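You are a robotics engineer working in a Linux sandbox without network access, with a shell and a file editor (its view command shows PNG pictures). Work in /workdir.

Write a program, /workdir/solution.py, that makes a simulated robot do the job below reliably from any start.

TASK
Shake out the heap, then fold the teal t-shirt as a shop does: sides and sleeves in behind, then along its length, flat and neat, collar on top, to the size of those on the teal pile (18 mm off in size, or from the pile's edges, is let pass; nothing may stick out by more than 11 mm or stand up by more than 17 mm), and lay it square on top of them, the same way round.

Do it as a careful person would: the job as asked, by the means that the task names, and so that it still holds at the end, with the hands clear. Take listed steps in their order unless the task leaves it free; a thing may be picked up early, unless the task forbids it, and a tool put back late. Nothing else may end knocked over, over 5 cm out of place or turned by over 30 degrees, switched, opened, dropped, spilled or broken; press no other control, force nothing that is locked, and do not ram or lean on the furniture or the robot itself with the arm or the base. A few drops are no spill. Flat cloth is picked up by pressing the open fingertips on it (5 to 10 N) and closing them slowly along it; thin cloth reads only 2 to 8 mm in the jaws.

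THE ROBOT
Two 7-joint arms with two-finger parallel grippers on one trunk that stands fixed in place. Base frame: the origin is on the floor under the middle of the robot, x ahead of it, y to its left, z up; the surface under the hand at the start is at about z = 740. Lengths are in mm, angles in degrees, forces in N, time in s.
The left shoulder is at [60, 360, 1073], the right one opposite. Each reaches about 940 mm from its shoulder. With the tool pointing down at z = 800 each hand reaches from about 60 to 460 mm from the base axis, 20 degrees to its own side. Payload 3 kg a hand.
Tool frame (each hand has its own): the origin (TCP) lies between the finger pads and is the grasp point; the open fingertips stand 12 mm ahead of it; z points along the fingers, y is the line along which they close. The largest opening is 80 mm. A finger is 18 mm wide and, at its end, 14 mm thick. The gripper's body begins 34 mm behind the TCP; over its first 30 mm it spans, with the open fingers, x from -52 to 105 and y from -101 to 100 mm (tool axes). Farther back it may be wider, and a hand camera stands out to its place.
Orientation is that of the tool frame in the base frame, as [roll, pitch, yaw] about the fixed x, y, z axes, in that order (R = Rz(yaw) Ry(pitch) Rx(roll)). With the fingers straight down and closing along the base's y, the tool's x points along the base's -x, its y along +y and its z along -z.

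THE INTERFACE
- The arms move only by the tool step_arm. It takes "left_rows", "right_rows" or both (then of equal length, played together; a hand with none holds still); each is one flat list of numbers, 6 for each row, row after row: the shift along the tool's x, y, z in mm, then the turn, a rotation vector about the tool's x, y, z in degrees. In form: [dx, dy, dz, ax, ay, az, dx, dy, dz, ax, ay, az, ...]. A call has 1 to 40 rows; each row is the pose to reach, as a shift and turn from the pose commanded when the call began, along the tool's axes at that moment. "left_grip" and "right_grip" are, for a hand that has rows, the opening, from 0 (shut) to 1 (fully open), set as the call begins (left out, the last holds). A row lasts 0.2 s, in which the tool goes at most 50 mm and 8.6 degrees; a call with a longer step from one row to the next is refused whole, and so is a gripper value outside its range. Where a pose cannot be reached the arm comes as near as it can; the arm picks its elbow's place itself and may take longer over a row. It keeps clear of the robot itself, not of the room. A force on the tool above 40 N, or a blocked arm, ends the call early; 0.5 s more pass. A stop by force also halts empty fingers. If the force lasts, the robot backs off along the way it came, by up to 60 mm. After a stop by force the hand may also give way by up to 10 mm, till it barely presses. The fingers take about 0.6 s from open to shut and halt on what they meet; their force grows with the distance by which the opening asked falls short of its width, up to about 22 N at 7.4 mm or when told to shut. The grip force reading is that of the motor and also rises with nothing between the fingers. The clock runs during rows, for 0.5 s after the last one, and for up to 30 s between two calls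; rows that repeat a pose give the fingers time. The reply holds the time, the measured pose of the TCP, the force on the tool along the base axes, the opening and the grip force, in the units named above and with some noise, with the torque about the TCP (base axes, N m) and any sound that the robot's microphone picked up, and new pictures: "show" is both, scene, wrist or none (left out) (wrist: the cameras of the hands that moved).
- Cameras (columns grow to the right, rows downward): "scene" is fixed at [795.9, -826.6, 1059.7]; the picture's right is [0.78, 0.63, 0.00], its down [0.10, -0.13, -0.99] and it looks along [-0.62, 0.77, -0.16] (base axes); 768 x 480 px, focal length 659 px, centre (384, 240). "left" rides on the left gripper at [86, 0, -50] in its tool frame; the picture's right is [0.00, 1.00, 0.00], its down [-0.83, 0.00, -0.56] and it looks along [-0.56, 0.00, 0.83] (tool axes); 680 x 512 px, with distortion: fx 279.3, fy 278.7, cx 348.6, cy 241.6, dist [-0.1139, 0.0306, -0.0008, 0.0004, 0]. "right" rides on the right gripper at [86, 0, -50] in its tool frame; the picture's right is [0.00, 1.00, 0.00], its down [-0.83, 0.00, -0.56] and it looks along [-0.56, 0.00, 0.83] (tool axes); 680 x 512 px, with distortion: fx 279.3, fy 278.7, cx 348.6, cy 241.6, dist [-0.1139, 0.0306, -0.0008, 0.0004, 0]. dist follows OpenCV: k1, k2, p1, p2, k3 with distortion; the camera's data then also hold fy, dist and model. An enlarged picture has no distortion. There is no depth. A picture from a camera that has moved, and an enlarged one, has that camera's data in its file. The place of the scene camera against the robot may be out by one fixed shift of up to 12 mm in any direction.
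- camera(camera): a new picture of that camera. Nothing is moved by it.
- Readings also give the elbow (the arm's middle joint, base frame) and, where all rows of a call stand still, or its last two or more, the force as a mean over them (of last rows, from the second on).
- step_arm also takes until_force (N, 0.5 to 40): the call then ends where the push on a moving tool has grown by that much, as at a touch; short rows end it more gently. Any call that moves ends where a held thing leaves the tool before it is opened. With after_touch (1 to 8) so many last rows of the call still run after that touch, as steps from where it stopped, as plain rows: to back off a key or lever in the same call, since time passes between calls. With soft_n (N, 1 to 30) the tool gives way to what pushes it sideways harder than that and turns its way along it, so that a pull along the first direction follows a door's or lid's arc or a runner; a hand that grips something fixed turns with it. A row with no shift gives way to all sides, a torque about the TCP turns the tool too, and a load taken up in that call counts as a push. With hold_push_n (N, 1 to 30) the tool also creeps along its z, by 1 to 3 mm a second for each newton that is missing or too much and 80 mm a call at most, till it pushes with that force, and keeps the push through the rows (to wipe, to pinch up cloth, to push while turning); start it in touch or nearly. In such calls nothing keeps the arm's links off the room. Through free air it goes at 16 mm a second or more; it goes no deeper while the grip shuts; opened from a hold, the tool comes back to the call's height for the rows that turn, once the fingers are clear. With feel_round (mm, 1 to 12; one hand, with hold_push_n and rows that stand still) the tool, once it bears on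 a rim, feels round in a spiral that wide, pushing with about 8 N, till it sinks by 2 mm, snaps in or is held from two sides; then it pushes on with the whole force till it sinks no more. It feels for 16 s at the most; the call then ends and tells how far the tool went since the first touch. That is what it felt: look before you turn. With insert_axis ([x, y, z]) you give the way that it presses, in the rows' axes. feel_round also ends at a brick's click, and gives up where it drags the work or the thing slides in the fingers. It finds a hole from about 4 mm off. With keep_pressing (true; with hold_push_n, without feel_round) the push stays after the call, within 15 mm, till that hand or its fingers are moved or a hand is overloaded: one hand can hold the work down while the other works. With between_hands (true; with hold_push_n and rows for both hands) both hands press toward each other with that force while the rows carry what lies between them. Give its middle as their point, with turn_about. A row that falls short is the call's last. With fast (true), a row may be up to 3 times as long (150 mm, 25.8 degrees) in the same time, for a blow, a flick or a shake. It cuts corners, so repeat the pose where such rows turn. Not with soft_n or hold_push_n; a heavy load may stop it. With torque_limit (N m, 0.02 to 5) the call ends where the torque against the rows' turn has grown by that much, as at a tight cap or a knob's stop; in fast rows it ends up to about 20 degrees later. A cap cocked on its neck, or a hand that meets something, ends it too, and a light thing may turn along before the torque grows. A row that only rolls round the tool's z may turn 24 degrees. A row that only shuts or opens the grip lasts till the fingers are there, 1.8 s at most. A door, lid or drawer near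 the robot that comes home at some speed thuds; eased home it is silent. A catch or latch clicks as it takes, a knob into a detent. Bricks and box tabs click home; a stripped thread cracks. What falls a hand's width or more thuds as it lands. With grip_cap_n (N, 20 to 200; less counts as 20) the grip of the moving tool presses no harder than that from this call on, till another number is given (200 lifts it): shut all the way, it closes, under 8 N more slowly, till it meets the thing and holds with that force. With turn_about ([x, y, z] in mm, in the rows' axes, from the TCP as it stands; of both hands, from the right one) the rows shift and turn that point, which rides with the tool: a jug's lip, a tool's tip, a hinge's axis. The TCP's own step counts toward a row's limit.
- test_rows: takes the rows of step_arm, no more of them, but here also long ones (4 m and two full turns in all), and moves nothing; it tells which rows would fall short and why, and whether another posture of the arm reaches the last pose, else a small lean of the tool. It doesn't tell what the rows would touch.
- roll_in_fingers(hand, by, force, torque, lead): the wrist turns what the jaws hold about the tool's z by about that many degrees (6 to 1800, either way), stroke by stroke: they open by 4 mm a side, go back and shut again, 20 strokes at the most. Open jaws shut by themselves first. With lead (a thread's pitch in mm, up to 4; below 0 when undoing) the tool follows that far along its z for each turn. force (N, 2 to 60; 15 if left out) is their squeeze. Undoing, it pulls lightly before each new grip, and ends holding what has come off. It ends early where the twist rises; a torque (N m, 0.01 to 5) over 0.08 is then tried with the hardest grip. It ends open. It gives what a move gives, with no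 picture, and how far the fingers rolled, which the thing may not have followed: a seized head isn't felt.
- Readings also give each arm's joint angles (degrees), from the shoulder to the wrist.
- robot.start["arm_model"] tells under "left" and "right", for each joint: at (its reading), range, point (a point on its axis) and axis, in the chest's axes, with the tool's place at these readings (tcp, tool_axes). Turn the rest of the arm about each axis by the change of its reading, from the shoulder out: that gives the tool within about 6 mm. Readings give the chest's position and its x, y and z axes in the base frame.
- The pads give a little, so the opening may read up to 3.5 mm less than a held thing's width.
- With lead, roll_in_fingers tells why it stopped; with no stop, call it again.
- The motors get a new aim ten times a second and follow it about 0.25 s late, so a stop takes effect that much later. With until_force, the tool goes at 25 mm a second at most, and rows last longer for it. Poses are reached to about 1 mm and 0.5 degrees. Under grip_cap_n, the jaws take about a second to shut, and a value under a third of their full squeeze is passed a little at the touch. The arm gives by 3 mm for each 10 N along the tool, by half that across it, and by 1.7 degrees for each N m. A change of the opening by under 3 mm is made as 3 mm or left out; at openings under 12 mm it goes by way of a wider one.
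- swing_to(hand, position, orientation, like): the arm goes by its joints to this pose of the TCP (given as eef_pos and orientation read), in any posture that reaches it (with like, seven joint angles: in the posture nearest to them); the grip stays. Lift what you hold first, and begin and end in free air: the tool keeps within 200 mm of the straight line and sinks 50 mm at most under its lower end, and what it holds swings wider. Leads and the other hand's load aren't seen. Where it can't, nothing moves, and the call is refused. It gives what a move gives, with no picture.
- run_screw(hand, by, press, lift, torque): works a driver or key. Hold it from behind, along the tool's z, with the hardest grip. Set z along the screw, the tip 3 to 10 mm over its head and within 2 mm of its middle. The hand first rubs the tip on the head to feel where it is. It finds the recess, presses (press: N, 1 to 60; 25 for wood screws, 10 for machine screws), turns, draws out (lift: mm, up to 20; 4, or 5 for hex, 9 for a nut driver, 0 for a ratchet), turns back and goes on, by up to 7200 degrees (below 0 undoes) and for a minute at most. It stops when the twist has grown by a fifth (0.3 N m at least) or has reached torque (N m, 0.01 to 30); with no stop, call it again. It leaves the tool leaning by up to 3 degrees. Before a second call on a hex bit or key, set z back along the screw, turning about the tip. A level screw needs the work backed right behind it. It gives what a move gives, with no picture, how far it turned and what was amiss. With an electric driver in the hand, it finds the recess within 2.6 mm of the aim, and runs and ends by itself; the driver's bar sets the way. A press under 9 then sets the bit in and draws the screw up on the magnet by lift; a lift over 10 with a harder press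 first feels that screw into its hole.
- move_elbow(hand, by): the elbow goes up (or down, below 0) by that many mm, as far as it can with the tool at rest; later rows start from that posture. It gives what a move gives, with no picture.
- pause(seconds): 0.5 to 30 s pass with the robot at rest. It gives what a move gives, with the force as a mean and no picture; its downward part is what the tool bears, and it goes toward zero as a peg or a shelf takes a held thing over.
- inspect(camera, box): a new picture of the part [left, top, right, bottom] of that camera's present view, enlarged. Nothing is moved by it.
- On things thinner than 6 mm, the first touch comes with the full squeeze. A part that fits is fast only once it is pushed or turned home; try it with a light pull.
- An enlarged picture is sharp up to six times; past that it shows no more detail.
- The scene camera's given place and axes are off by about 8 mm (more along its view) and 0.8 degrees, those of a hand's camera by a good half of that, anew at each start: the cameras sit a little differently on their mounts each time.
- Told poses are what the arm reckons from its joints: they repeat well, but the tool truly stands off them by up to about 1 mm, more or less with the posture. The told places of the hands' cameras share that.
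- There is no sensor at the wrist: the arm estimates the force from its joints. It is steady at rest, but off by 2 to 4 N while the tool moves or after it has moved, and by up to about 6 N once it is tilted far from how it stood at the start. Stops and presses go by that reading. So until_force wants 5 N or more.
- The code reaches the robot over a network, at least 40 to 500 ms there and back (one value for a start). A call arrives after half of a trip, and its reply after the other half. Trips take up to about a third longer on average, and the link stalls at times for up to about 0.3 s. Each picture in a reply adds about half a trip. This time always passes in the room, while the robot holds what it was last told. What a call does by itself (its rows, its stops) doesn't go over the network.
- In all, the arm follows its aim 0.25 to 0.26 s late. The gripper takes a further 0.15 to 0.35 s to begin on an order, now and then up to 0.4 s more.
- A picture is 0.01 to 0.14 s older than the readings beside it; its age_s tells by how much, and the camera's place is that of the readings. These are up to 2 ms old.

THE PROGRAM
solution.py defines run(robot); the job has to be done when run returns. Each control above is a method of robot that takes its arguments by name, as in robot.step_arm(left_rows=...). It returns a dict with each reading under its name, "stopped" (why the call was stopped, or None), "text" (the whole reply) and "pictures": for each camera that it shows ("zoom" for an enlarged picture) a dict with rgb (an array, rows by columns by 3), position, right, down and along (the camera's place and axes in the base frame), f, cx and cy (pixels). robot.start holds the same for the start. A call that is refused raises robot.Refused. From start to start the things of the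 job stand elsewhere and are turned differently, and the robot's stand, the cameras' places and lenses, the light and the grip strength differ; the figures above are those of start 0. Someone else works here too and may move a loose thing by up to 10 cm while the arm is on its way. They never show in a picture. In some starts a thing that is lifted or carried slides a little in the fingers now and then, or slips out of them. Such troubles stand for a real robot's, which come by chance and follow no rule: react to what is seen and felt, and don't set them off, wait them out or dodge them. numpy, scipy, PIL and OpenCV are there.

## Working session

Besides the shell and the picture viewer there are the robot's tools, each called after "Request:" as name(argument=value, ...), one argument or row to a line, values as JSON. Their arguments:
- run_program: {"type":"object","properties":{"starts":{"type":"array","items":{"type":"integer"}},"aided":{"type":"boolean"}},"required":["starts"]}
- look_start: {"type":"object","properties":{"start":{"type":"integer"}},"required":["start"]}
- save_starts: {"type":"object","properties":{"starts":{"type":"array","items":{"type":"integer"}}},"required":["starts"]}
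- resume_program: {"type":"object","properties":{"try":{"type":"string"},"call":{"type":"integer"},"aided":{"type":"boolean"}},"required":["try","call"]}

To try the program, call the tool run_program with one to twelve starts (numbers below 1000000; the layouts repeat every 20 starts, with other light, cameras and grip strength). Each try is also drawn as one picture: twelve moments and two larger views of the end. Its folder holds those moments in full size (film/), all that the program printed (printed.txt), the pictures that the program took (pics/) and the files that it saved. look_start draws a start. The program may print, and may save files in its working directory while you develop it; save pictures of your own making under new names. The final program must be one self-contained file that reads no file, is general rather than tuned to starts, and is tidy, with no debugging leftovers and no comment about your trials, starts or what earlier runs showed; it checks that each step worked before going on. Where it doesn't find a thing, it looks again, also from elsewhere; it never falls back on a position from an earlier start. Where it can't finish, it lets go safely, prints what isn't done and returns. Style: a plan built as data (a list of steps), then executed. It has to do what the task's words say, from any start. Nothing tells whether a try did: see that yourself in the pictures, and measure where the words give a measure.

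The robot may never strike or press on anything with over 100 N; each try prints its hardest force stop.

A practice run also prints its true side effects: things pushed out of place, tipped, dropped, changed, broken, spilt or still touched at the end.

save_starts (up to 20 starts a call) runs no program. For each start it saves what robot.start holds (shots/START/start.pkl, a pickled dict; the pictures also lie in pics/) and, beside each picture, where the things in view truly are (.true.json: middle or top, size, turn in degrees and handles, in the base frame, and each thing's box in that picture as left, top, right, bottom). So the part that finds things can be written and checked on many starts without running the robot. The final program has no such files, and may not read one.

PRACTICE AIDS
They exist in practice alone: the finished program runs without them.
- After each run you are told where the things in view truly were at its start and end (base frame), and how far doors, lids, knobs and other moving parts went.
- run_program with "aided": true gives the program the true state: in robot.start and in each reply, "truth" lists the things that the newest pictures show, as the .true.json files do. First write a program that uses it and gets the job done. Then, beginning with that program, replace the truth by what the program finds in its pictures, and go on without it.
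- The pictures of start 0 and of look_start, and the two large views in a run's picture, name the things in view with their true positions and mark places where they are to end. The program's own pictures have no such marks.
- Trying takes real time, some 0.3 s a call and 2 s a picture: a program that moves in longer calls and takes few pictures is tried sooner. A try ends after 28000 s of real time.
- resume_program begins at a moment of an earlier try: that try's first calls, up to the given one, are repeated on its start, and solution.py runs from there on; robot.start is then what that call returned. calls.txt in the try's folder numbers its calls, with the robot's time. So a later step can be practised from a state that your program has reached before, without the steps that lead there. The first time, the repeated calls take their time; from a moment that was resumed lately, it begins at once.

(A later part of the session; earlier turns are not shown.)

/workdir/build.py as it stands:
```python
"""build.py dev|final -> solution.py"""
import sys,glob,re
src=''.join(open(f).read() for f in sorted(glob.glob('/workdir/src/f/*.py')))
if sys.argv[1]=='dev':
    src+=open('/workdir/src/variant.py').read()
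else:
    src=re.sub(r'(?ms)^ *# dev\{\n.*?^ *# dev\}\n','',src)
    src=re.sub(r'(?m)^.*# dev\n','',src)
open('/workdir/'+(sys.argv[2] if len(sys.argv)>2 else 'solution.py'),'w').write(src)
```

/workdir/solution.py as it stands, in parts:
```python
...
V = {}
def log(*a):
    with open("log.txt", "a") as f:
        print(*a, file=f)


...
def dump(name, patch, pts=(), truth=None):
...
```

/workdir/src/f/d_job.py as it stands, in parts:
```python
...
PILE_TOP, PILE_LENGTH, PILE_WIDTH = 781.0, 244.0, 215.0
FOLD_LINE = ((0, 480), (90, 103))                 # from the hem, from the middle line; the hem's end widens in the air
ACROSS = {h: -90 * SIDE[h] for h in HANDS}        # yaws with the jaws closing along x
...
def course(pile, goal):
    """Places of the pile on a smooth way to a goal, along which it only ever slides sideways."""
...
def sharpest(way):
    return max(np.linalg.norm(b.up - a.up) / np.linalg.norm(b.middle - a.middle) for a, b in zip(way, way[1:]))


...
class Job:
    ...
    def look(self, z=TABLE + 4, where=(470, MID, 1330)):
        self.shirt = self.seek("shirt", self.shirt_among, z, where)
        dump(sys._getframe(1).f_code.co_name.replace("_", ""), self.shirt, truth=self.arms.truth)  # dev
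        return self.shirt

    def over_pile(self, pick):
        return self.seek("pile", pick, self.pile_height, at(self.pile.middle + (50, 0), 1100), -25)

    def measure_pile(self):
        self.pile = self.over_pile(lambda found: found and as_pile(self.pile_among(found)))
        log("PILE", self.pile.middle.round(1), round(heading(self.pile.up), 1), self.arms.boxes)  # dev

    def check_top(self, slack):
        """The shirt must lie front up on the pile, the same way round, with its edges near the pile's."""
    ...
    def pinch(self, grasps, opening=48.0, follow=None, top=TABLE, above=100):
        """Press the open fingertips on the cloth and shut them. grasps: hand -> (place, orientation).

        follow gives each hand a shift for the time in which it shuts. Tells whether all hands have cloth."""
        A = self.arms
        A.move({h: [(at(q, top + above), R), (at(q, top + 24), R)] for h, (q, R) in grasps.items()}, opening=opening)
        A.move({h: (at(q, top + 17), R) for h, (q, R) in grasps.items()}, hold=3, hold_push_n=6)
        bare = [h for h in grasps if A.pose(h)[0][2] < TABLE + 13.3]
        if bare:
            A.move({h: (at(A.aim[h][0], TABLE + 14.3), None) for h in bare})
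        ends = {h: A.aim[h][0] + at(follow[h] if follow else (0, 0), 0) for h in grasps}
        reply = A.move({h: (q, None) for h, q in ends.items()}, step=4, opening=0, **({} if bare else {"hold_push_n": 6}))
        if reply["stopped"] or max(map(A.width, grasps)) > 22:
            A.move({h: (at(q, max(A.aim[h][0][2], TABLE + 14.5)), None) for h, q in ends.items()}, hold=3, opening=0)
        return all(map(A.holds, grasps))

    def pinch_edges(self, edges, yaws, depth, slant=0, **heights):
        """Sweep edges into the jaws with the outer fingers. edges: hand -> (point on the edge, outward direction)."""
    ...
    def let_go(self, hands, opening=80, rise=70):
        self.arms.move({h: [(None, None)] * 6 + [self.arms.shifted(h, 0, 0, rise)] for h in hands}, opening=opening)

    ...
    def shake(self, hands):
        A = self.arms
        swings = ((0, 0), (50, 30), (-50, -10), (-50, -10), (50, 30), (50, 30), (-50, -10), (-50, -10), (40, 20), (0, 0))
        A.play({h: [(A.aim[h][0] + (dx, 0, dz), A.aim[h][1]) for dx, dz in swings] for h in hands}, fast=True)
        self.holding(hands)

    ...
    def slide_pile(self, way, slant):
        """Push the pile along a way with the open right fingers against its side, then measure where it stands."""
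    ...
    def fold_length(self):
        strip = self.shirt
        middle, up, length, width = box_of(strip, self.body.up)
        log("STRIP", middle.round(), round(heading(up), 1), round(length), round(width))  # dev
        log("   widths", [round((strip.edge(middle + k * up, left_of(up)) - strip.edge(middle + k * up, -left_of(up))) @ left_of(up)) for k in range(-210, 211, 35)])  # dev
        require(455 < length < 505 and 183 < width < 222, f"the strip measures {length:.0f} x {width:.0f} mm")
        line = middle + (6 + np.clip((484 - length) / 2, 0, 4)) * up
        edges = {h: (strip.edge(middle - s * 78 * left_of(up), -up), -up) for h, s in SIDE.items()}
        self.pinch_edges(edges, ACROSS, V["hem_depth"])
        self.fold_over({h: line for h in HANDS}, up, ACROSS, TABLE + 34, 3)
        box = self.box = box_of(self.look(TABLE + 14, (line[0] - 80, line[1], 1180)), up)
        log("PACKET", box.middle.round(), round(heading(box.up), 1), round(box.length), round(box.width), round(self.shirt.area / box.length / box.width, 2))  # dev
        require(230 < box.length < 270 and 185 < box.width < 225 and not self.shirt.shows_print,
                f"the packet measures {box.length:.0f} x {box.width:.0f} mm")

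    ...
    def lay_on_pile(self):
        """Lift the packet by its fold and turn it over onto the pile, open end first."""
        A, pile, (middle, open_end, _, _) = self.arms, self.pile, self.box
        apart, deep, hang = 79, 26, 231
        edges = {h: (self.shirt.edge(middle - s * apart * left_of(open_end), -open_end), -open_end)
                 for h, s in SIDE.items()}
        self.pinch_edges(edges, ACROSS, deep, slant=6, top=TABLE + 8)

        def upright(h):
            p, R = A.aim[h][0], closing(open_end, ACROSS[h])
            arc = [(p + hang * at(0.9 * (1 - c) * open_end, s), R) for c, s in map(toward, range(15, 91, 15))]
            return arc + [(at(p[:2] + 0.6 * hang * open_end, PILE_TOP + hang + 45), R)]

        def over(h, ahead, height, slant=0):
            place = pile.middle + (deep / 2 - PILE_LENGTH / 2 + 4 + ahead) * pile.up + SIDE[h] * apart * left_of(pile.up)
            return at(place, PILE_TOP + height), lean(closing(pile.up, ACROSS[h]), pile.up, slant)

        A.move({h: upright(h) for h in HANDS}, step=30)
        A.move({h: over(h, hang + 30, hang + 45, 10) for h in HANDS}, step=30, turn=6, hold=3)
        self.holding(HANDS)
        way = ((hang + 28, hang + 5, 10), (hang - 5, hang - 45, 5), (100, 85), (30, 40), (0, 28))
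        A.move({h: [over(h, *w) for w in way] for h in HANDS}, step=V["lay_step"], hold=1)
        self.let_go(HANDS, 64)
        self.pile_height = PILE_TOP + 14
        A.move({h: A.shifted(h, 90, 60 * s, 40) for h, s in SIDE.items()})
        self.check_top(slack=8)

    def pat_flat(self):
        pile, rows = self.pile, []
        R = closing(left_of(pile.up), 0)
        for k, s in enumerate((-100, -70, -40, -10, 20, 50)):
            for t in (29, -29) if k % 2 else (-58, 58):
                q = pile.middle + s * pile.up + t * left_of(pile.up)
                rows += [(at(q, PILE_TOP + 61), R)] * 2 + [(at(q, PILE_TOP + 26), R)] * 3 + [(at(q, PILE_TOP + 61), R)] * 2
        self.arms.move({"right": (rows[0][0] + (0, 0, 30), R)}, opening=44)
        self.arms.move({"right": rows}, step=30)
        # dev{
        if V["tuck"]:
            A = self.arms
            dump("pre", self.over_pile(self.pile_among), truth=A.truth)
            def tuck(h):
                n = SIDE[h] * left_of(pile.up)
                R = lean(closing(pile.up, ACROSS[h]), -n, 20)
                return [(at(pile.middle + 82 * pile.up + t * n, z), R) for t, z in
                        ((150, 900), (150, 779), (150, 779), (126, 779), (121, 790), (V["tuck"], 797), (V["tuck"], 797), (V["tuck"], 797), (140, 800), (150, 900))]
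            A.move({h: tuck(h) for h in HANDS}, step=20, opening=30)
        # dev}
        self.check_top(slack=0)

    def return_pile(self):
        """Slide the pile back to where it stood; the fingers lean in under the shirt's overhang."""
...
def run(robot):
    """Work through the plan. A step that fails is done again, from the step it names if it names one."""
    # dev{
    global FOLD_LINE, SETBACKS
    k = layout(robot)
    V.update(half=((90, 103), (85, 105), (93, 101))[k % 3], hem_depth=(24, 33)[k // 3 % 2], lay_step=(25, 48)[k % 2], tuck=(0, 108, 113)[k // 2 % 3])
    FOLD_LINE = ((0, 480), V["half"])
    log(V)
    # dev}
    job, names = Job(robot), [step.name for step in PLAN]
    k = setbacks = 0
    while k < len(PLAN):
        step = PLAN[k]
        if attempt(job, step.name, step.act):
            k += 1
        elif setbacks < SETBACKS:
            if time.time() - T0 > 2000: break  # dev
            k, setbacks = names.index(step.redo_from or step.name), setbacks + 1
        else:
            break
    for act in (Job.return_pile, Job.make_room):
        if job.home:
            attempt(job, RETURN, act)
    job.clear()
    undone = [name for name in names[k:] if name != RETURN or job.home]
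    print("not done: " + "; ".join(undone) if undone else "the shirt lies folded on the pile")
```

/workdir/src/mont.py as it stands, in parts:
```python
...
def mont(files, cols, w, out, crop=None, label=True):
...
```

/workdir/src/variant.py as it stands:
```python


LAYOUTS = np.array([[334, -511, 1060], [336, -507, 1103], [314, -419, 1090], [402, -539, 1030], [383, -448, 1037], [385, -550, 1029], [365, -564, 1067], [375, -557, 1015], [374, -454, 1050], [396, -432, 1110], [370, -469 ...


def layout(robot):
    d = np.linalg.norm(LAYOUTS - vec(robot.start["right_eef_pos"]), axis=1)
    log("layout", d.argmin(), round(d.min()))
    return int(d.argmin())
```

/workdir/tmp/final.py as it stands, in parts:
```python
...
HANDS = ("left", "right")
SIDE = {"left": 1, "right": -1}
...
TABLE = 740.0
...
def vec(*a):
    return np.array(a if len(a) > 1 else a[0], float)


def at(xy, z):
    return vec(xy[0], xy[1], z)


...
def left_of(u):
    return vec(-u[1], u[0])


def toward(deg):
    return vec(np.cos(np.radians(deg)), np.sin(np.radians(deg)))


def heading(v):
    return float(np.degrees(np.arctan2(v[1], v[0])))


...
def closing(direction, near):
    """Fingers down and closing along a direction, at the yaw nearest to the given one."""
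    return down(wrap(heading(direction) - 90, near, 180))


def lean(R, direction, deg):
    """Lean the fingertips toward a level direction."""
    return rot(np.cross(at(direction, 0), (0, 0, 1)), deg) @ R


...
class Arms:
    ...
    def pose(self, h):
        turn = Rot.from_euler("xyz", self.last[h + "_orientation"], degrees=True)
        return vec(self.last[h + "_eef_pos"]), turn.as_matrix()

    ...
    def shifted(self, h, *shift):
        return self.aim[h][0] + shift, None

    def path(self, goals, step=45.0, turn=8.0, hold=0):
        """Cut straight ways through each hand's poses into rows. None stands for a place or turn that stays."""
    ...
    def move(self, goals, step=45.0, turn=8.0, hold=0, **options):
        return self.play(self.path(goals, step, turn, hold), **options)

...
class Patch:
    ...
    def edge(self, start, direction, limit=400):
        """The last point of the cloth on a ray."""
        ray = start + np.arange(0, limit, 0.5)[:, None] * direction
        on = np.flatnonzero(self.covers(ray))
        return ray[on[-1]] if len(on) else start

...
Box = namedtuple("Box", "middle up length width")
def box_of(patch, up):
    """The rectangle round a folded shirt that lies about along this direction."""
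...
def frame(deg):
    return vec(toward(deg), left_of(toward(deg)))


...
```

View /workdir/runs/016_start14/film.png

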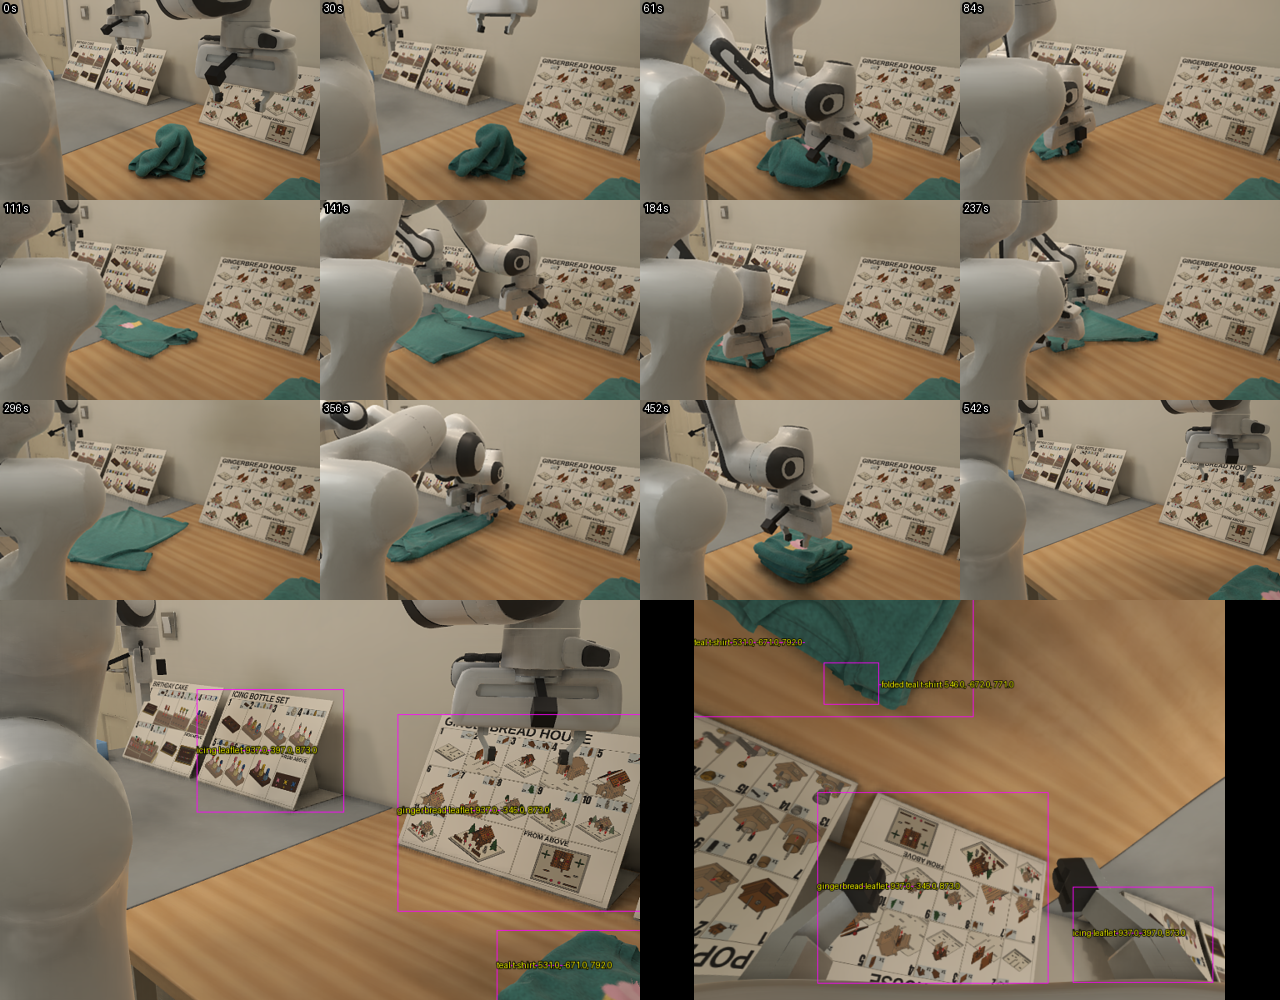

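```bash
cd /workdir; cp -r src/f src/f_016; python3 - <<'E'
p='src/f/d_job.py'; s=open(p).read()
old=s[s.index('        A.move({h: [(at(q, top + above), R), (at(q, top + 24), R)]'):s.index('        if reply["stopped"] or max(map(A.width')]
new='''        A.move({h: [(at(q, top + above), R), (at(q, top + 22), R)] for h, (q, R) in grasps.items()}, opening=opening)
        A.move({h: (None, None) for h in grasps}, hold=4, hold_push_n=6)
        heights = {h: A.pose(h)[0][2] - TABLE for h in grasps}
        bare = [h for h in grasps if heights[h] < 13.6]
        if bare:                                  # a fingertip stands on the table itself
            A.move({h: (at(A.aim[h][0], TABLE + 14.3), None) for h in bare})
        push = {"hold_push_n": 6} if min(heights.values()) > 14.5 else {}
        ends = {h: A.aim[h][0] + at(follow[h] if follow else (0, 0), 0) for h in grasps}
        reply = A.move({h: (q, None) for h, q in ends.items()}, step=4, opening=0, **push)
'''
s=s.replace(old,new)
s=s.replace('''        swings = ((0, 0), (50, 30), (-50, -10), (-50, -10), (50, 30), (50, 30), (-50, -10), (-50, -10), (40, 20), (0, 0))
''','''        forth, back = (50, 30), (-50, -10)
        swings = ((0, 0), forth, back, back, forth, forth, back, back, (40, 20), (0, 0))
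''')
s=s.replace('V["hem_depth"]','33').replace('step=V["lay_step"]','step=48')
s=s.replace('''            place = pile.middle + (deep / 2 - PILE_LENGTH / 2 + 4 + ahead) * pile.up + SIDE[h] * apart * left_of(pile.up)
''','''            place = pile.middle + vec(deep / 2 - PILE_LENGTH / 2 + 7 + ahead, SIDE[h] * apart) @ frame(heading(pile.up))
''')
s=s.replace('''                rows += [(at(q, PILE_TOP + 61), R)] * 2 + [(at(q, PILE_TOP + 26), R)] * 3 + [(at(q, PILE_TOP + 61), R)] * 2
''','''                rows += [(at(q, PILE_TOP + z), R) for z in (61, 61, 26, 26, 26, 61, 61)]
''')
a=s.index('        # dev{\n        if V["tuck"]'); b=s.index('        self.check_top(slack=0)')
s=s[:a]+s[b:]
a=s.index('    # dev{\n    global FOLD_LINE'); b=s.index('    job, names = Job(robot)')
s=s[:a]+s[b:]
s=s.replace('((0, 480), (90, 103))','((0, 480), (88, 103))')
open(p,'w').write(s)
E
python3 build.py final tmp/final.py; awk 'length>120' tmp/final.py; grep -n "log(\|dump(\|V\[" tmp/final.py; python3 -m pyflakes tmp/final.py 2>&1 | head
cat > src/exp.py <<'E'


STATES = {
    14: dict(mounts=([1.76,2.14,-14.15,-0.32,0.14,-0.14], [0.56,0.54,2.78,-0.14,-0.38,0.47]), pile=(498.2, -246.8, 2.6), home=(538.7, -677, -7.3)),
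    6: dict(mounts=([-1.91,2.61,1.93,-0.2,-0.54,0.25], [0.08,5.03,9.59,0.38,0.26,-0.26]), pile=(501.5, -246.9, 2.7), home=(540, -677, 0)),
}


def boxed(x, y, deg):
    return Box(vec(x, y), toward(deg), 226, 199)


def say(A, name):
    t = A.truth
    c = np.array(t["own_corners"])
    print(f"{name:10s} t={A.last['time']:.1f} D={np.linalg.norm(c[0] - c[1]):.0f} top={t['top_z']:.0f} H={c[:2].round().tolist()} S={c[2:].round().tolist()} N={np.round(t['neck']).tolist()}")


def resumed(robot, k):
    job, s = Job(robot), STATES[k]
    job.mounts = dict(zip(HANDS, map(vec, s["mounts"])))
    job.pile, job.home = boxed(*s["pile"]), boxed(*s["home"])
    job.box = box_of(job.look(TABLE + 14, (450, 20, 1180)), vec(-1, 0))
    say(job.arms, "packet")
    print(job.box)
    return job


def result(job, name="laid"):
    A, pile = job.arms, job.pile
    job.pile_height = PILE_TOP + 14
    top = job.over_pile(job.pile_among)
    spans = (top.rim - pile.middle) @ frame(heading(pile.up)).T
    dump(name, top, truth=A.truth)
    log("OUTLINE", name, [], A.boxes)
    say(A, name)
    st = lambda q: [*((vec(q)[:2] - pile.middle) @ frame(heading(pile.up)).T).round().tolist(), q[2]]
    print("   spans", spans.min(0).round(), spans.max(0).round(), "corners", [st(q) for q in A.truth["corners"]])
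E
cat > src/x1.py <<'E'


def run(robot):
    self = job = resumed(robot, 14)
    A, pile, (middle, open_end, _, _) = self.arms, self.pile, self.box
    apart, deep, hang = 79, 26, 231
    edges = {h: (self.shirt.edge(middle - s * apart * left_of(open_end), -open_end), -open_end) for h, s in SIDE.items()}
    self.pinch_edges(edges, ACROSS, deep, slant=6, top=TABLE + 8)

    def upright(h):
        p, R = A.aim[h][0], closing(open_end, ACROSS[h])
        arc = [(p + hang * at(0.9 * (1 - c) * open_end, s), R) for c, s in map(toward, range(15, 91, 15))]
        return arc + [(at(p[:2] + 0.6 * hang * open_end, PILE_TOP + hang + 45), R)]

    def over(h, ahead, height, slant=0):
        place = pile.middle + vec(deep / 2 - PILE_LENGTH / 2 + 7 + ahead, SIDE[h] * apart) @ frame(heading(pile.up))
        return at(place, PILE_TOP + height), lean(closing(pile.up, ACROSS[h]), pile.up, slant)

    up = {h: upright(h) for h in HANDS}
    for a, b in ((0, 3), (3, 4), (4, 6), (6, 7)):
        A.move({h: up[h][a:b] for h in HANDS}, step=30, show="scene"); say(A, f"up{b}")
    A.move({h: (None, None) for h in HANDS}, hold=5, show="scene"); say(A, "wait")
    A.move({h: over(h, hang + 30, hang + 45, 10) for h in HANDS}, step=30, turn=6, hold=3, show="scene"); say(A, "over")
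    way = ((hang + 28, hang + 5, 10), (hang - 5, hang - 45, 5), (100, 85), (30, 40), (0, 28))
    for w in way:
        A.move({h: over(h, *w) for h in HANDS}, step=48, show="scene"); say(A, "lay")
    self.let_go(HANDS, 64)
    A.move({h: A.shifted(h, 90, 60 * s, 40) for h, s in SIDE.items()})
    result(job)
E
cat > xb.sh <<'E'
#!/bin/sh
cd /workdir; python3 build.py dev; cat src/exp.py src/$1.py >> solution.py
E
chmod +x xb.sh; ./xb.sh x1
```

```text
python3.13: No module named pyflakes
```

Request:
resume_program(
  try="runs/016_start14",
  call=138,
  aided=true,
)

```text
start 14: the program ran to its end; ended at 455 s after 20 calls; force stops 0; side effects: class pile was pushed out of place; picture: runs/017_start14/film.png
truly, at the start (base frame, mm): teal t-shirt middle [497.0, -275.0, 775.0], its own corners (two of the hem, then the upper outer ends) [[416.0, -270.0, 742.0], [492.0, -252.0, 741.0], [514.0, -373.0, 741.0], [436.0, -202.0, 743.0]], the middle of its top edge [588.0, -328.0, 741.0], 17% lying open; folded teal t-shirt middle [538.0, -676.0, 771.0], turned -97.0 degrees; folded teal t-shirt middle [547.0, -679.0, 750.0], turned -99.0 degrees
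truly, at the end (base frame, mm): teal t-shirt middle [487.0, -249.0, 794.0], its own corners (two of the hem, then the upper outer ends) [[604.0, -173.0, 793.0], [626.0, -318.0, 789.0], [514.0, -219.0, 789.0], [537.0, -261.0, 792.0]], the middle of its top edge [597.0, -251.0, 788.0], 29% lying open; folded teal t-shirt middle [497.0, -245.0, 771.0], turned -87.0 degrees; folded teal t-shirt middle [507.0, -249.0, 750.0], turned -90.0 degrees; icing leaflet middle [937.0, 397.0, 873.0], turned -90.0 degrees
packet     t=415.8 D=68 top=780 H=[[278.0, 44.0, 749.0], [267.0, -23.0, 742.0]] S=[[403.0, 62.0, 755.0], [418.0, -47.0, 751.0]] N=[309.0, 4.0, 742.0]
Box(middle=array([397.80192892,  17.14961603]), up=array([-0.99924609, -0.03882339]), length=np.float64(247.86576124003113), width=np.float64(203.52101754412888))
up3        t=427.0 D=62 top=927 H=[[323.0, 50.0, 744.0], [306.0, -10.0, 742.0]] S=[[407.0, 60.0, 796.0], [421.0, -47.0, 808.0]] N=[355.0, 6.0, 742.0]
up4        t=428.3 D=68 top=965 H=[[339.0, 51.0, 741.0], [321.0, -15.0, 741.0]] S=[[379.0, 57.0, 829.0], [399.0, -41.0, 836.0]] N=[382.0, 6.0, 742.0]
up6        t=430.0 D=133 top=995 H=[[265.0, 74.0, 752.0], [257.0, -58.0, 742.0]] S=[[265.0, 49.0, 857.0], [299.0, -38.0, 860.0]] N=[303.0, 2.0, 769.0]
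up7        t=432.4 D=139 top=1059 H=[[339.0, 80.0, 816.0], [345.0, -58.0, 804.0]] S=[[331.0, 50.0, 921.0], [371.0, -31.0, 920.0]] N=[374.0, 4.0, 833.0]
wait       t=434.4 D=138 top=1059 H=[[334.0, 79.0, 816.0], [338.0, -58.0, 804.0]] S=[[329.0, 50.0, 921.0], [369.0, -31.0, 919.0]] N=[369.0, 4.0, 833.0]
over       t=438.6 D=141 top=1059 H=[[652.0, -175.0, 812.0], [658.0, -316.0, 802.0]] S=[[637.0, -210.0, 919.0], [681.0, -273.0, 909.0]] N=[687.0, -253.0, 833.0]
lay        t=439.8 D=140 top=1019 H=[[642.0, -175.0, 773.0], [646.0, -315.0, 762.0]] S=[[631.0, -210.0, 880.0], [674.0, -270.0, 867.0]] N=[681.0, -253.0, 793.0]
lay        t=441.0 D=141 top=970 H=[[639.0, -174.0, 741.0], [649.0, -315.0, 742.0]] S=[[600.0, -211.0, 830.0], [643.0, -268.0, 818.0]] N=[652.0, -253.0, 747.0]
lay        t=442.6 D=144 top=867 H=[[637.0, -173.0, 742.0], [650.0, -316.0, 742.0]] S=[[577.0, -218.0, 787.0], [614.0, -259.0, 798.0]] N=[654.0, -250.0, 750.0]
lay        t=443.8 D=146 top=825 H=[[625.0, -169.0, 786.0], [643.0, -313.0, 771.0]] S=[[536.0, -216.0, 789.0], [560.0, -258.0, 794.0]] N=[620.0, -247.0, 788.0]
lay        t=444.8 D=147 top=818 H=[[604.0, -173.0, 794.0], [625.0, -318.0, 791.0]] S=[[513.0, -219.0, 789.0], [536.0, -262.0, 793.0]] N=[595.0, -252.0, 788.0]
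laid       t=454.4 D=147 top=820 H=[[604.0, -173.0, 793.0], [626.0, -318.0, 789.0]] S=[[514.0, -219.0, 789.0], [537.0, -261.0, 792.0]] N=[597.0, -251.0, 788.0]
   spans [-119. -109.] [121. 117.] corners [[-115.0, 96.0, 797.0], [-109.0, -102.0, 800.0], [117.0, -108.0, 780.0], [101.0, 126.0, 780.0]]
```

```bash
cd /workdir; sed -n 255,375p src/e5.py | cut -c1-220; for r in 004 005 006 007; do ls runs/${r}_start*/solution.py | head -1 | xargs grep -n "def fold_length" -A14 | cut -c1-200; done
```

```text
                self.clear()
                last = "trouble"
        raise Trouble("the shirt would not lie flat")

    def fold(self, edges, near, line, inward, depth, slant, rest):
        """Turn the edges over the line that passes through a point, square to inward."""
        A = self.arms
        self.pinch_edges({h: (q, -inward) for h, q in edges.items()}, near, depth, slant)
        goals = {}
        for h in edges:
            p = A.cmd[h][0]
            radius = (line - p[:2]) @ inward - 3
            R = down(closing(inward, near[h]))
            goals[h] = [(at(p[:2] + inward * radius * (1 - np.cos(a)), p[2] + 0.8 * radius * np.sin(a) + (rest - p[2]) * a / np.pi), R) for a in np.linspace(0, np.pi, 13)[1:]]
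        A.move({h: g[:6] for h, g in goals.items()}, step=30, tag="fold up", show="wrist")
        A.move({h: g[6:] for h, g in goals.items()}, step=30, tag="fold down", show="wrist")
        self.let_go(list(edges), wipe=inward * self.V["wipe"], opening=0.3)

    def fold_side(self, s):
        A, V = self.arms, self.V
        shirt, a, b, neck = self.flat
        hem, up = (a + b) / 2, unit(neck - (a + b) / 2)
        out = s * left_of(up)
        if s == 1:
            line = hem + 105 * out
        else:
            shirt = self.look("side", TABLE + 6)
            stations = np.arange(40, 400, 30.0)
            folded = np.array([(shirt.edge(hem + k * up, -out) - hem) @ -out for k in stations])
            log("first fold at", folded.round())
            line = hem + (211 - np.median(folded)) * out
        corner = shirt.edge(shirt.edge(hem + 100 * up + 130 * out, -up) + 20 * up, out)
        cuff = shirt.extreme(out + 0.3 * up)
        cuff = shirt.edge(cuff - 18 * up - 60 * out, out)
        log("side", s, corner, cuff)
        far = "left" if s == 1 else "right"
        self.fold({far: cuff, other(far): corner}, {h: 0 for h in HANDS}, line, -out, V["depth"], 0, TABLE + 24)

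    def fold_length(self):
        A, V = self.arms, self.V
        _, a, b, neck = self.flat
        strip = self.look("strip", TABLE + 8)
        middle, up, length, width = box_of(strip, neck - (a + b) / 2)
        log("strip", middle, heading(up), length, width)
        edges = {h: strip.edge(middle + SIDE[h] * (width / 2 - 22) * left_of(up), -up) for h in HANDS}
        self.up = up
        self.fold(edges, {h: -90 * SIDE[h] for h in HANDS}, middle - 3 * up, up, V["depth"] + 4, V["slant"], TABLE + 36)

    def transfer(self):
        A, V = self.arms, self.V
        packet = self.look("packet", TABLE + 12, (600, MID, 1150))
        middle, up, length, width = box_of(packet, self.up)
        log("packet", middle, heading(up), length, width)
        if V["side_hold"]:
            out, size, away, near = -left_of(up), width, left_of(self.pile_up), 0
        else:
            out, size, away, near = -up, length, -self.pile_up, 90
        depth = V["deep"]
        self.pinch_edges({"right": (packet.edge(middle, out), out)}, {"right": near}, depth, V["slant"] + 5, top=TABLE + 8)
        p, R = A.cmd["right"]
        hang = size - depth + 8
        yaw = closing(out, near)
        A.move({"right": [(at(p[:2] - out * hang * (1 - np.cos(a)) * 0.9, p[2] + hang * np.sin(a)), down(yaw)) for a in np.linspace(0, np.pi / 2, 7)[1:]]
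                + [(at(p[:2] - out * hang * 0.7, 1060), down(yaw))],
                "left": ((430, 330, 1000), down(-90, 60))}, step=30, tag="raise", show="wrist")
        end = self.pile_at + away * (size / 2 - depth + V["pull"])
        R = down(closing(away, 0 if V["side_hold"] else -90))
        foot = end - away * (hang + 15)
        A.move({"right": [((560, -350, 1080), down((yaw + yaw_of("right", foot, R)) / 2)), (at(foot, 1060), R)],
                "left": [((430, 200, 1000), down(-90, 60)), ((450, -130, 950), down(-90, 70))]}, step=30, turn=6, hold=3, tag="carry", show="both")
        way = []
        for t in np.linspace(0, 1, 9):
            a = t * np.pi / 2
            way.append((at(foot + away * (hang + 15) * np.sin(a) ** 1.6, 781 + 26 + (hang - 14) * np.cos(a) ** 1.6), lean(R, -away, V["lean"] * t)))
        A.move({"right": way[:5], "left": (None, None)}, step=25, tag="lay", show="wrist")
        A.move({"right": way[5:], "left": (None, None)}, step=25, hold=1, tag="lay", show="wrist")
        p, R = A.cmd["right"]
        A.move({"right": [(p, None)] * 3 + [(p + at(away * 20, 2), None), (p + at(away * 40, 8), None), (p + at(away * 45, 90), None)], "left": (None, None)}, grip={"right": 0.35}, tag="release", show="wrist")
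        A.move({"right": ((self.pile_at[0] + 50, self.pile_at[1], 1120), down(0, -25))}, hold=1, grip={"right": 1}, tag="final look")
        done = min(patches(A.picture("right"), 795), key=lambda p: np.linalg.norm(p.middle - self.pile_at))
        dump("done", done, truth=A.truth)
        log("   truth", A.truth)
        self.robot.inspect(camera="right", box=[200, 90, 480, 330])


def run(robot):
    k = layout(robot)
    V = dict(tails=2 + k % 2, half=(120, 150)[k // 2 % 2], edge_pinch=k % 3 != 0, over_edge=k // 4 % 2 == 1,
             depth=(20, 28)[k // 2 % 2], margin=(8, 4)[k // 6 % 2], follow=(1, 0)[k % 4 == 3], wipe=(25, 0)[k % 3 == 2], slant=(0, 10)[k % 2],
             side_hold=k % 3 == 1, deep=(26, 36)[k // 3 % 2], lean=(35, 15)[k % 4 == 2], pull=0)
    log(V)
    job = Job(robot, V)
    try:
        job.survey()
        job.shake_out()
        job.lay_out()
        job.fold_side(1)
        job.fold_side(-1)
        job.fold_length()
        job.transfer()
    except Trouble as e:
        log("FAILED", e)
        job.clear()
```

```bash
cd /workdir; python3 src/mont.py 3 600 runs/016_start14/dbg*_foldside.png runs/016_start14/dbg*_foldlength.png runs/016_start6/dbg*_foldside.png runs/016_start6/dbg*_foldlength.png; cat src/mont.py; grep -n "STRIP" -B8 runs/016_start14/log.txt | cut -c1-200
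```

```text
import sys, glob, cv2, numpy as np
def mont(files, cols, w, out, crop=None, label=True):
    ims=[]
    for f in files:
        im=cv2.imread(f) if isinstance(f,str) else f
        if crop: im=im[crop[0]:crop[1],crop[2]:crop[3]]
        im=cv2.resize(im,(w,int(im.shape[0]*w/im.shape[1])),interpolation=cv2.INTER_AREA)
        if label and isinstance(f,str): cv2.putText(im,f.replace('runs/','').replace('pics/','').replace('.png','').replace('.jpg','').replace('start','s'),(3,14),0,0.45,(0,255,255),1)
        ims.append(im)
    H=max(i.shape[0] for i in ims)
    ims=[np.pad(i,((0,H-i.shape[0]),(0,0),(0,0))) for i in ims]
    while len(ims)%cols: ims.append(np.zeros_like(ims[0]))
    cv2.imwrite('/workdir/tmp/'+out,np.vstack([np.hstack(ims[i:i+cols]) for i in range(0,len(ims),cols)]))
if __name__=='__main__':
    mont(sys.argv[3:],int(sys.argv[1]),int(sys.argv[2]),'m.png')
314-#120 fold_side:17  t=344.7 wall=2391 stop=None
315-   l p=[619.8, 330.8, 1029.9] err=0.8/0.3 F=[0.2, 0.9, -1.0] w=49.6 q=[-26, 5, 29, 119, -3, 57, 5]
316-#121 seek:3  t=348.4 wall=2396 stop=None
317-   r p=[469.6, 25.0, 1329.9] err=0.4/0.3 F=[0.2, -0.5, 0.9] w=79.9 q=[39, 20, 0, 50, 12, 122, 44]
318-   l p=[629.1, 480.2, 1029.4] err=1.1/0.2 F=[-0.1, -0.9, 0.0] w=79.7 q=[-39, 9, 28, 115, -5, 57, -38]
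319-#122 seek:3 SWING t=350.1 wall=2399 stop=None
320-   l p=[630.4, 479.8, 1029.7] err=0.5/0.2 F=[-1.6, 1.9, 1.1] w=79.7 q=[-15, 8, 3, 114, -1, 57, -41]
321-FOLD right [-4.0, -1.0, 1.0, 2.0, 1.0, 2.0, 2.0, 3.0, 2.0, 3.0, 2.0, 2.0, 1.0, 2.0, 1.0, 1.0, 0.0, -1.0, -2.0] 100
322:STRIP [536.  22.] -176.4 473 196
```

View /workdir/tmp/m.png

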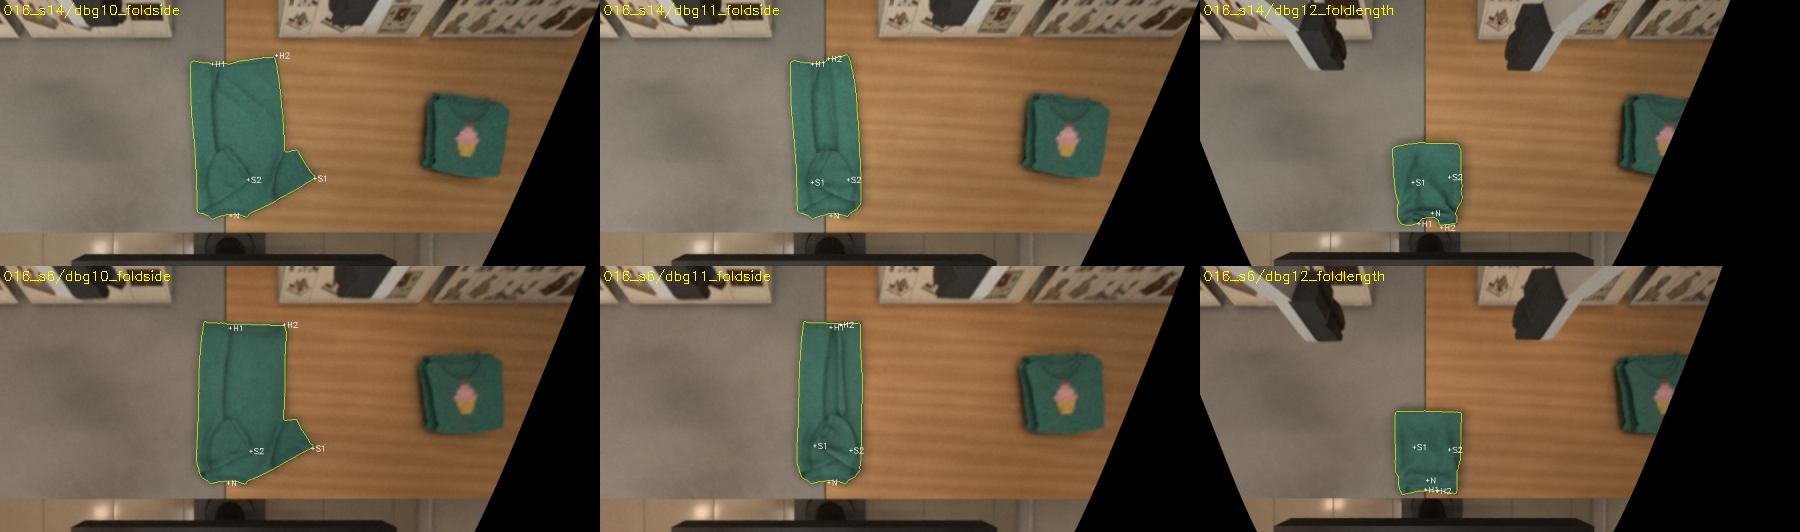

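```bash
cd /workdir; cat > src/x2.py <<'E'


def fold_q(self, depth=33):
    A = self.arms
    strip = self.look(TABLE + 7)
    say(A, "strip")
    middle, up, length, width = box_of(strip, vec(-1, 0))
    print("strip", middle.round(), heading(up), length, width)
    line = middle - 4 * up
    edges = {h: (strip.edge(middle - s * 78 * left_of(up), up), up) for h, s in SIDE.items()}
    self.pinch_edges(edges, ACROSS, depth)
    ways, inward, rest, short = {}, -up, TABLE + 34, 3
    for h in HANDS:
        p = A.aim[h][0]
        radius = (line - p[:2]) @ inward + 1
        ways[h] = []
        for angle in np.linspace(0, 180 - short, 13)[1:]:
            c, s = toward(angle)
            ways[h].append((at(p[:2] + inward * radius * (1 - c), p[2] + 0.85 * radius * s + (rest - p[2]) * angle / 180), closing(inward, ACROSS[h])))
    for a in range(0, 12, 3):
        A.move({h: ways[h][a:a + 3] for h in HANDS}, step=30, show="scene"); say(A, "arc")
    self.let_go(HANDS, 50)
    box = self.box = box_of(self.look(TABLE + 14, (line[0] + 130, line[1], 1180)), inward)
    say(A, "packet")
    print(box)


def fetch_q(self, gap=35):
    box = self.box
    self.measure_pile()
    self.home = self.pile
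    way = course(self.pile, self.pile._replace(middle=box.middle - (box.length / 2 + gap + PILE_LENGTH / 2) * box.up, up=box.up))
    print("goal", way[-1], 1 / sharpest(way))
    self.slide_pile(way, 0)
    print("pile", self.pile, self.arms.boxes)


def drag_q(self):
    A, pile, (middle, up, _, _) = self.arms, self.pile, self.box
    apart, deep = 79, 26
    edges = {h: (self.shirt.edge(middle + s * apart * left_of(up), -up), -up) for h, s in SIDE.items()}
    self.pinch_edges(edges, ACROSS, deep, slant=0, top=TABLE + 8)

    def over(h, ahead, height, slant=0):
        place = pile.middle + vec(deep / 2 - PILE_LENGTH / 2 + 4 + ahead, SIDE[h] * apart) @ frame(heading(pile.up))
        return at(place, PILE_TOP + height), lean(closing(pile.up, ACROSS[h]), pile.up, slant)

    A.move({h: [A.shifted(h, 0, 0, 70), over(h, 230, 70)] for h in HANDS}, step=30, show="scene"); say(A, "lift")
    for w in ((150, 55), (70, 42), (0, 28)):
        A.move({h: over(h, *w) for h in HANDS}, step=20, show="scene"); say(A, "drag")
    self.let_go(HANDS, 64)
    A.move({h: A.shifted(h, 90, 60 * s, 40) for h, s in SIDE.items()})
    result(self)


def run(robot):
    job, s = Job(robot), STATES[14]
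    job.mounts = dict(zip(HANDS, map(vec, s["mounts"])))
    job.pile = boxed(*s["home"])
    fold_q(job)
    fetch_q(job)
    drag_q(job)
    job.pat_flat()
    result(job, "smooth")
    job.return_pile()
E
./xb.sh x2
```

```text
(no output)
```

Request:
resume_program(
  try="runs/016_start14",
  call=122,
  aided=true,
)

```text
start 14: the program ran to its end; ended at 548 s after 60 calls; force stops 0; side effects: none; picture: runs/018_start14/film.png
truly, at the start (base frame, mm): teal t-shirt middle [497.0, -275.0, 775.0], its own corners (two of the hem, then the upper outer ends) [[416.0, -270.0, 742.0], [492.0, -252.0, 741.0], [514.0, -373.0, 741.0], [436.0, -202.0, 743.0]], the middle of its top edge [588.0, -328.0, 741.0], 17% lying open; folded teal t-shirt middle [538.0, -676.0, 771.0], turned -97.0 degrees; folded teal t-shirt middle [547.0, -679.0, 750.0], turned -99.0 degrees
truly, at the end (base frame, mm): teal t-shirt middle [538.0, -669.0, 793.0], its own corners (two of the hem, then the upper outer ends) [[648.0, -665.0, 790.0], [656.0, -704.0, 793.0], [563.0, -711.0, 791.0], [554.0, -600.0, 794.0]], the middle of its top edge [649.0, -681.0, 791.0], 28% lying open; folded teal t-shirt middle [554.0, -684.0, 750.0], turned -102.0 degrees; icing leaflet middle [937.0, 397.0, 873.0], turned -90.0 degrees
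693767
arc        t=362.9 D=51 top=878 H=[[758.0, 63.0, 752.0], [772.0, 15.0, 760.0]] S=[[440.0, 66.0, 808.0], [422.0, -39.0, 794.0]] N=[368.0, 6.0, 867.0]
arc        t=365.1 D=51 top=932 H=[[758.0, 63.0, 752.0], [772.0, 15.0, 760.0]] S=[[619.0, -33.0, 790.0], [578.0, 132.0, 799.0]] N=[501.0, 16.0, 910.0]
arc        t=367.9 D=51 top=893 H=[[758.0, 63.0, 752.0], [772.0, 15.0, 760.0]] S=[[683.0, -2.0, 749.0], [656.0, 104.0, 758.0]] N=[637.0, 25.0, 871.0]
arc        t=370.0 D=51 top=790 H=[[757.0, 63.0, 754.0], [772.0, 15.0, 761.0]] S=[[683.0, -2.0, 749.0], [657.0, 104.0, 752.0]] N=[709.0, 29.0, 775.0]
packet     t=381.2 D=48 top=789 H=[[757.0, 62.0, 753.0], [774.0, 17.0, 754.0]] S=[[683.0, -2.0, 749.0], [657.0, 104.0, 753.0]] N=[759.0, 43.0, 772.0]
Box(middle=array([661.15956649,  33.52683888]), up=array([0.99359188, 0.1130273 ]), length=np.float64(230.3873763661145), width=np.float64(204.3031642379168))
goal Box(middle=array([390.71012726,   2.7615223 ]), up=array([0.99359188, 0.1130273 ]), length=np.float64(226.0185735439884), width=np.float64(199.71758129006588)) 548.872390250927
pile Box(middle=array([390.18383559,   1.60819748]), up=array([0.97824634, 0.2074466 ]), length=np.float64(226.70830217555022), width=np.float64(200.43784085421925)) [([389.0, 3.0, 771.0], 12.0, 0), ([401.0, 5.0, 750.0], 9.0, 0)]
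lift       t=447.9 D=47 top=853 H=[[659.0, 80.0, 752.0], [681.0, 38.0, 750.0]] S=[[591.0, 8.0, 749.0], [558.0, 113.0, 761.0]] N=[672.0, 66.0, 747.0]
drag       t=449.7 D=49 top=840 H=[[603.0, 75.0, 752.0], [626.0, 32.0, 749.0]] S=[[540.0, 0.0, 756.0], [506.0, 104.0, 782.0]] N=[616.0, 60.0, 748.0]
drag       t=451.8 D=41 top=827 H=[[528.0, 57.0, 753.0], [549.0, 22.0, 747.0]] S=[[481.0, -15.0, 791.0], [431.0, 87.0, 796.0]] N=[533.0, 42.0, 758.0]
drag       t=453.3 D=40 top=818 H=[[478.0, 46.0, 790.0], [499.0, 12.0, 793.0]] S=[[415.0, -29.0, 790.0], [365.0, 73.0, 796.0]] N=[484.0, 32.0, 791.0]
laid       t=464.4 D=40 top=822 H=[[478.0, 46.0, 790.0], [499.0, 12.0, 793.0]] S=[[416.0, -28.0, 790.0], [366.0, 73.0, 796.0]] N=[484.0, 32.0, 791.0]
   spans [-121. -105.] [118. 116.] corners [[-111.0, 103.0, 792.0], [-117.0, -99.0, 790.0], [122.0, -86.0, 792.0], [106.0, 95.0, 785.0]]
smooth     t=499.4 D=40 top=816 H=[[478.0, 46.0, 790.0], [499.0, 12.0, 793.0]] S=[[415.0, -28.0, 790.0], [367.0, 72.0, 794.0]] N=[485.0, 32.0, 791.0]
   spans [-124. -105.] [118. 115.] corners [[-114.0, 103.0, 788.0], [-119.0, -98.0, 785.0], [122.0, -86.0, 792.0], [106.0, 95.0, 785.0]]
```

```bash
cd /workdir; ls runs/018_start14 runs/018_start14/pics | head -80; python3 - <<'E'
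import sys,glob,cv2; sys.path.insert(0,'src')
from mont import mont
d='runs/018_start14/'
fs=sorted(glob.glob(d+'pics/*scene*.*g'))
print(fs)
ims=[cv2.imread(f)[130:430,150:650] for f in fs[-8:]]
for f in sorted(glob.glob(d+'dbg*.png')):
    ims.append(cv2.imread(f)[50:380,100:650])
mont(ims,4,480,'m.png')
E
```

```text
runs/018_start14:
calls.txt
dbg00_foldq.json
dbg00_foldq.png
dbg01_foldq.json
dbg01_foldq.png
dbg02_laid.json
dbg02_laid.png
dbg03_smooth.json
dbg03_smooth.png
dbg04_smooth.json
dbg04_smooth.png
dbg05_done.json
dbg05_done.png
film
film.png
log.txt
pics
printed.txt
raw00_foldq.png
raw01_foldq.png
raw02_laid.png
raw03_smooth.png
raw04_smooth.png
raw05_done.png
solution.py

runs/018_start14/pics:
156_right.json
156_right.png
159_right.json
159_right.png
163_scene.json
163_scene.png
164_scene.json
164_scene.png
165_scene.json
165_scene.png
166_scene.json
166_scene.png
172_right.json
172_right.png
175_right.json
175_right.png
188_right.json
188_right.png
192_scene.json
192_scene.png
193_scene.json
193_scene.png
194_scene.json
194_scene.png
195_scene.json
195_scene.png
199_right.json
199_right.png
207_right.json
207_right.png
209_right.json
209_right.png
211_right.json
211_right.png
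220_right.json
220_right.png
222_right.json
222_right.png
['runs/018_start14/pics/163_scene.png', 'runs/018_start14/pics/164_scene.png', 'runs/018_start14/pics/165_scene.png', 'runs/018_start14/pics/166_scene.png', 'runs/018_start14/pics/192_scene.png', 'runs/018_start14/pics/193_scene.png', 'runs/018_start14/pics/194_scene.png', 'runs/018_start14/pics/195_scene.png']
```

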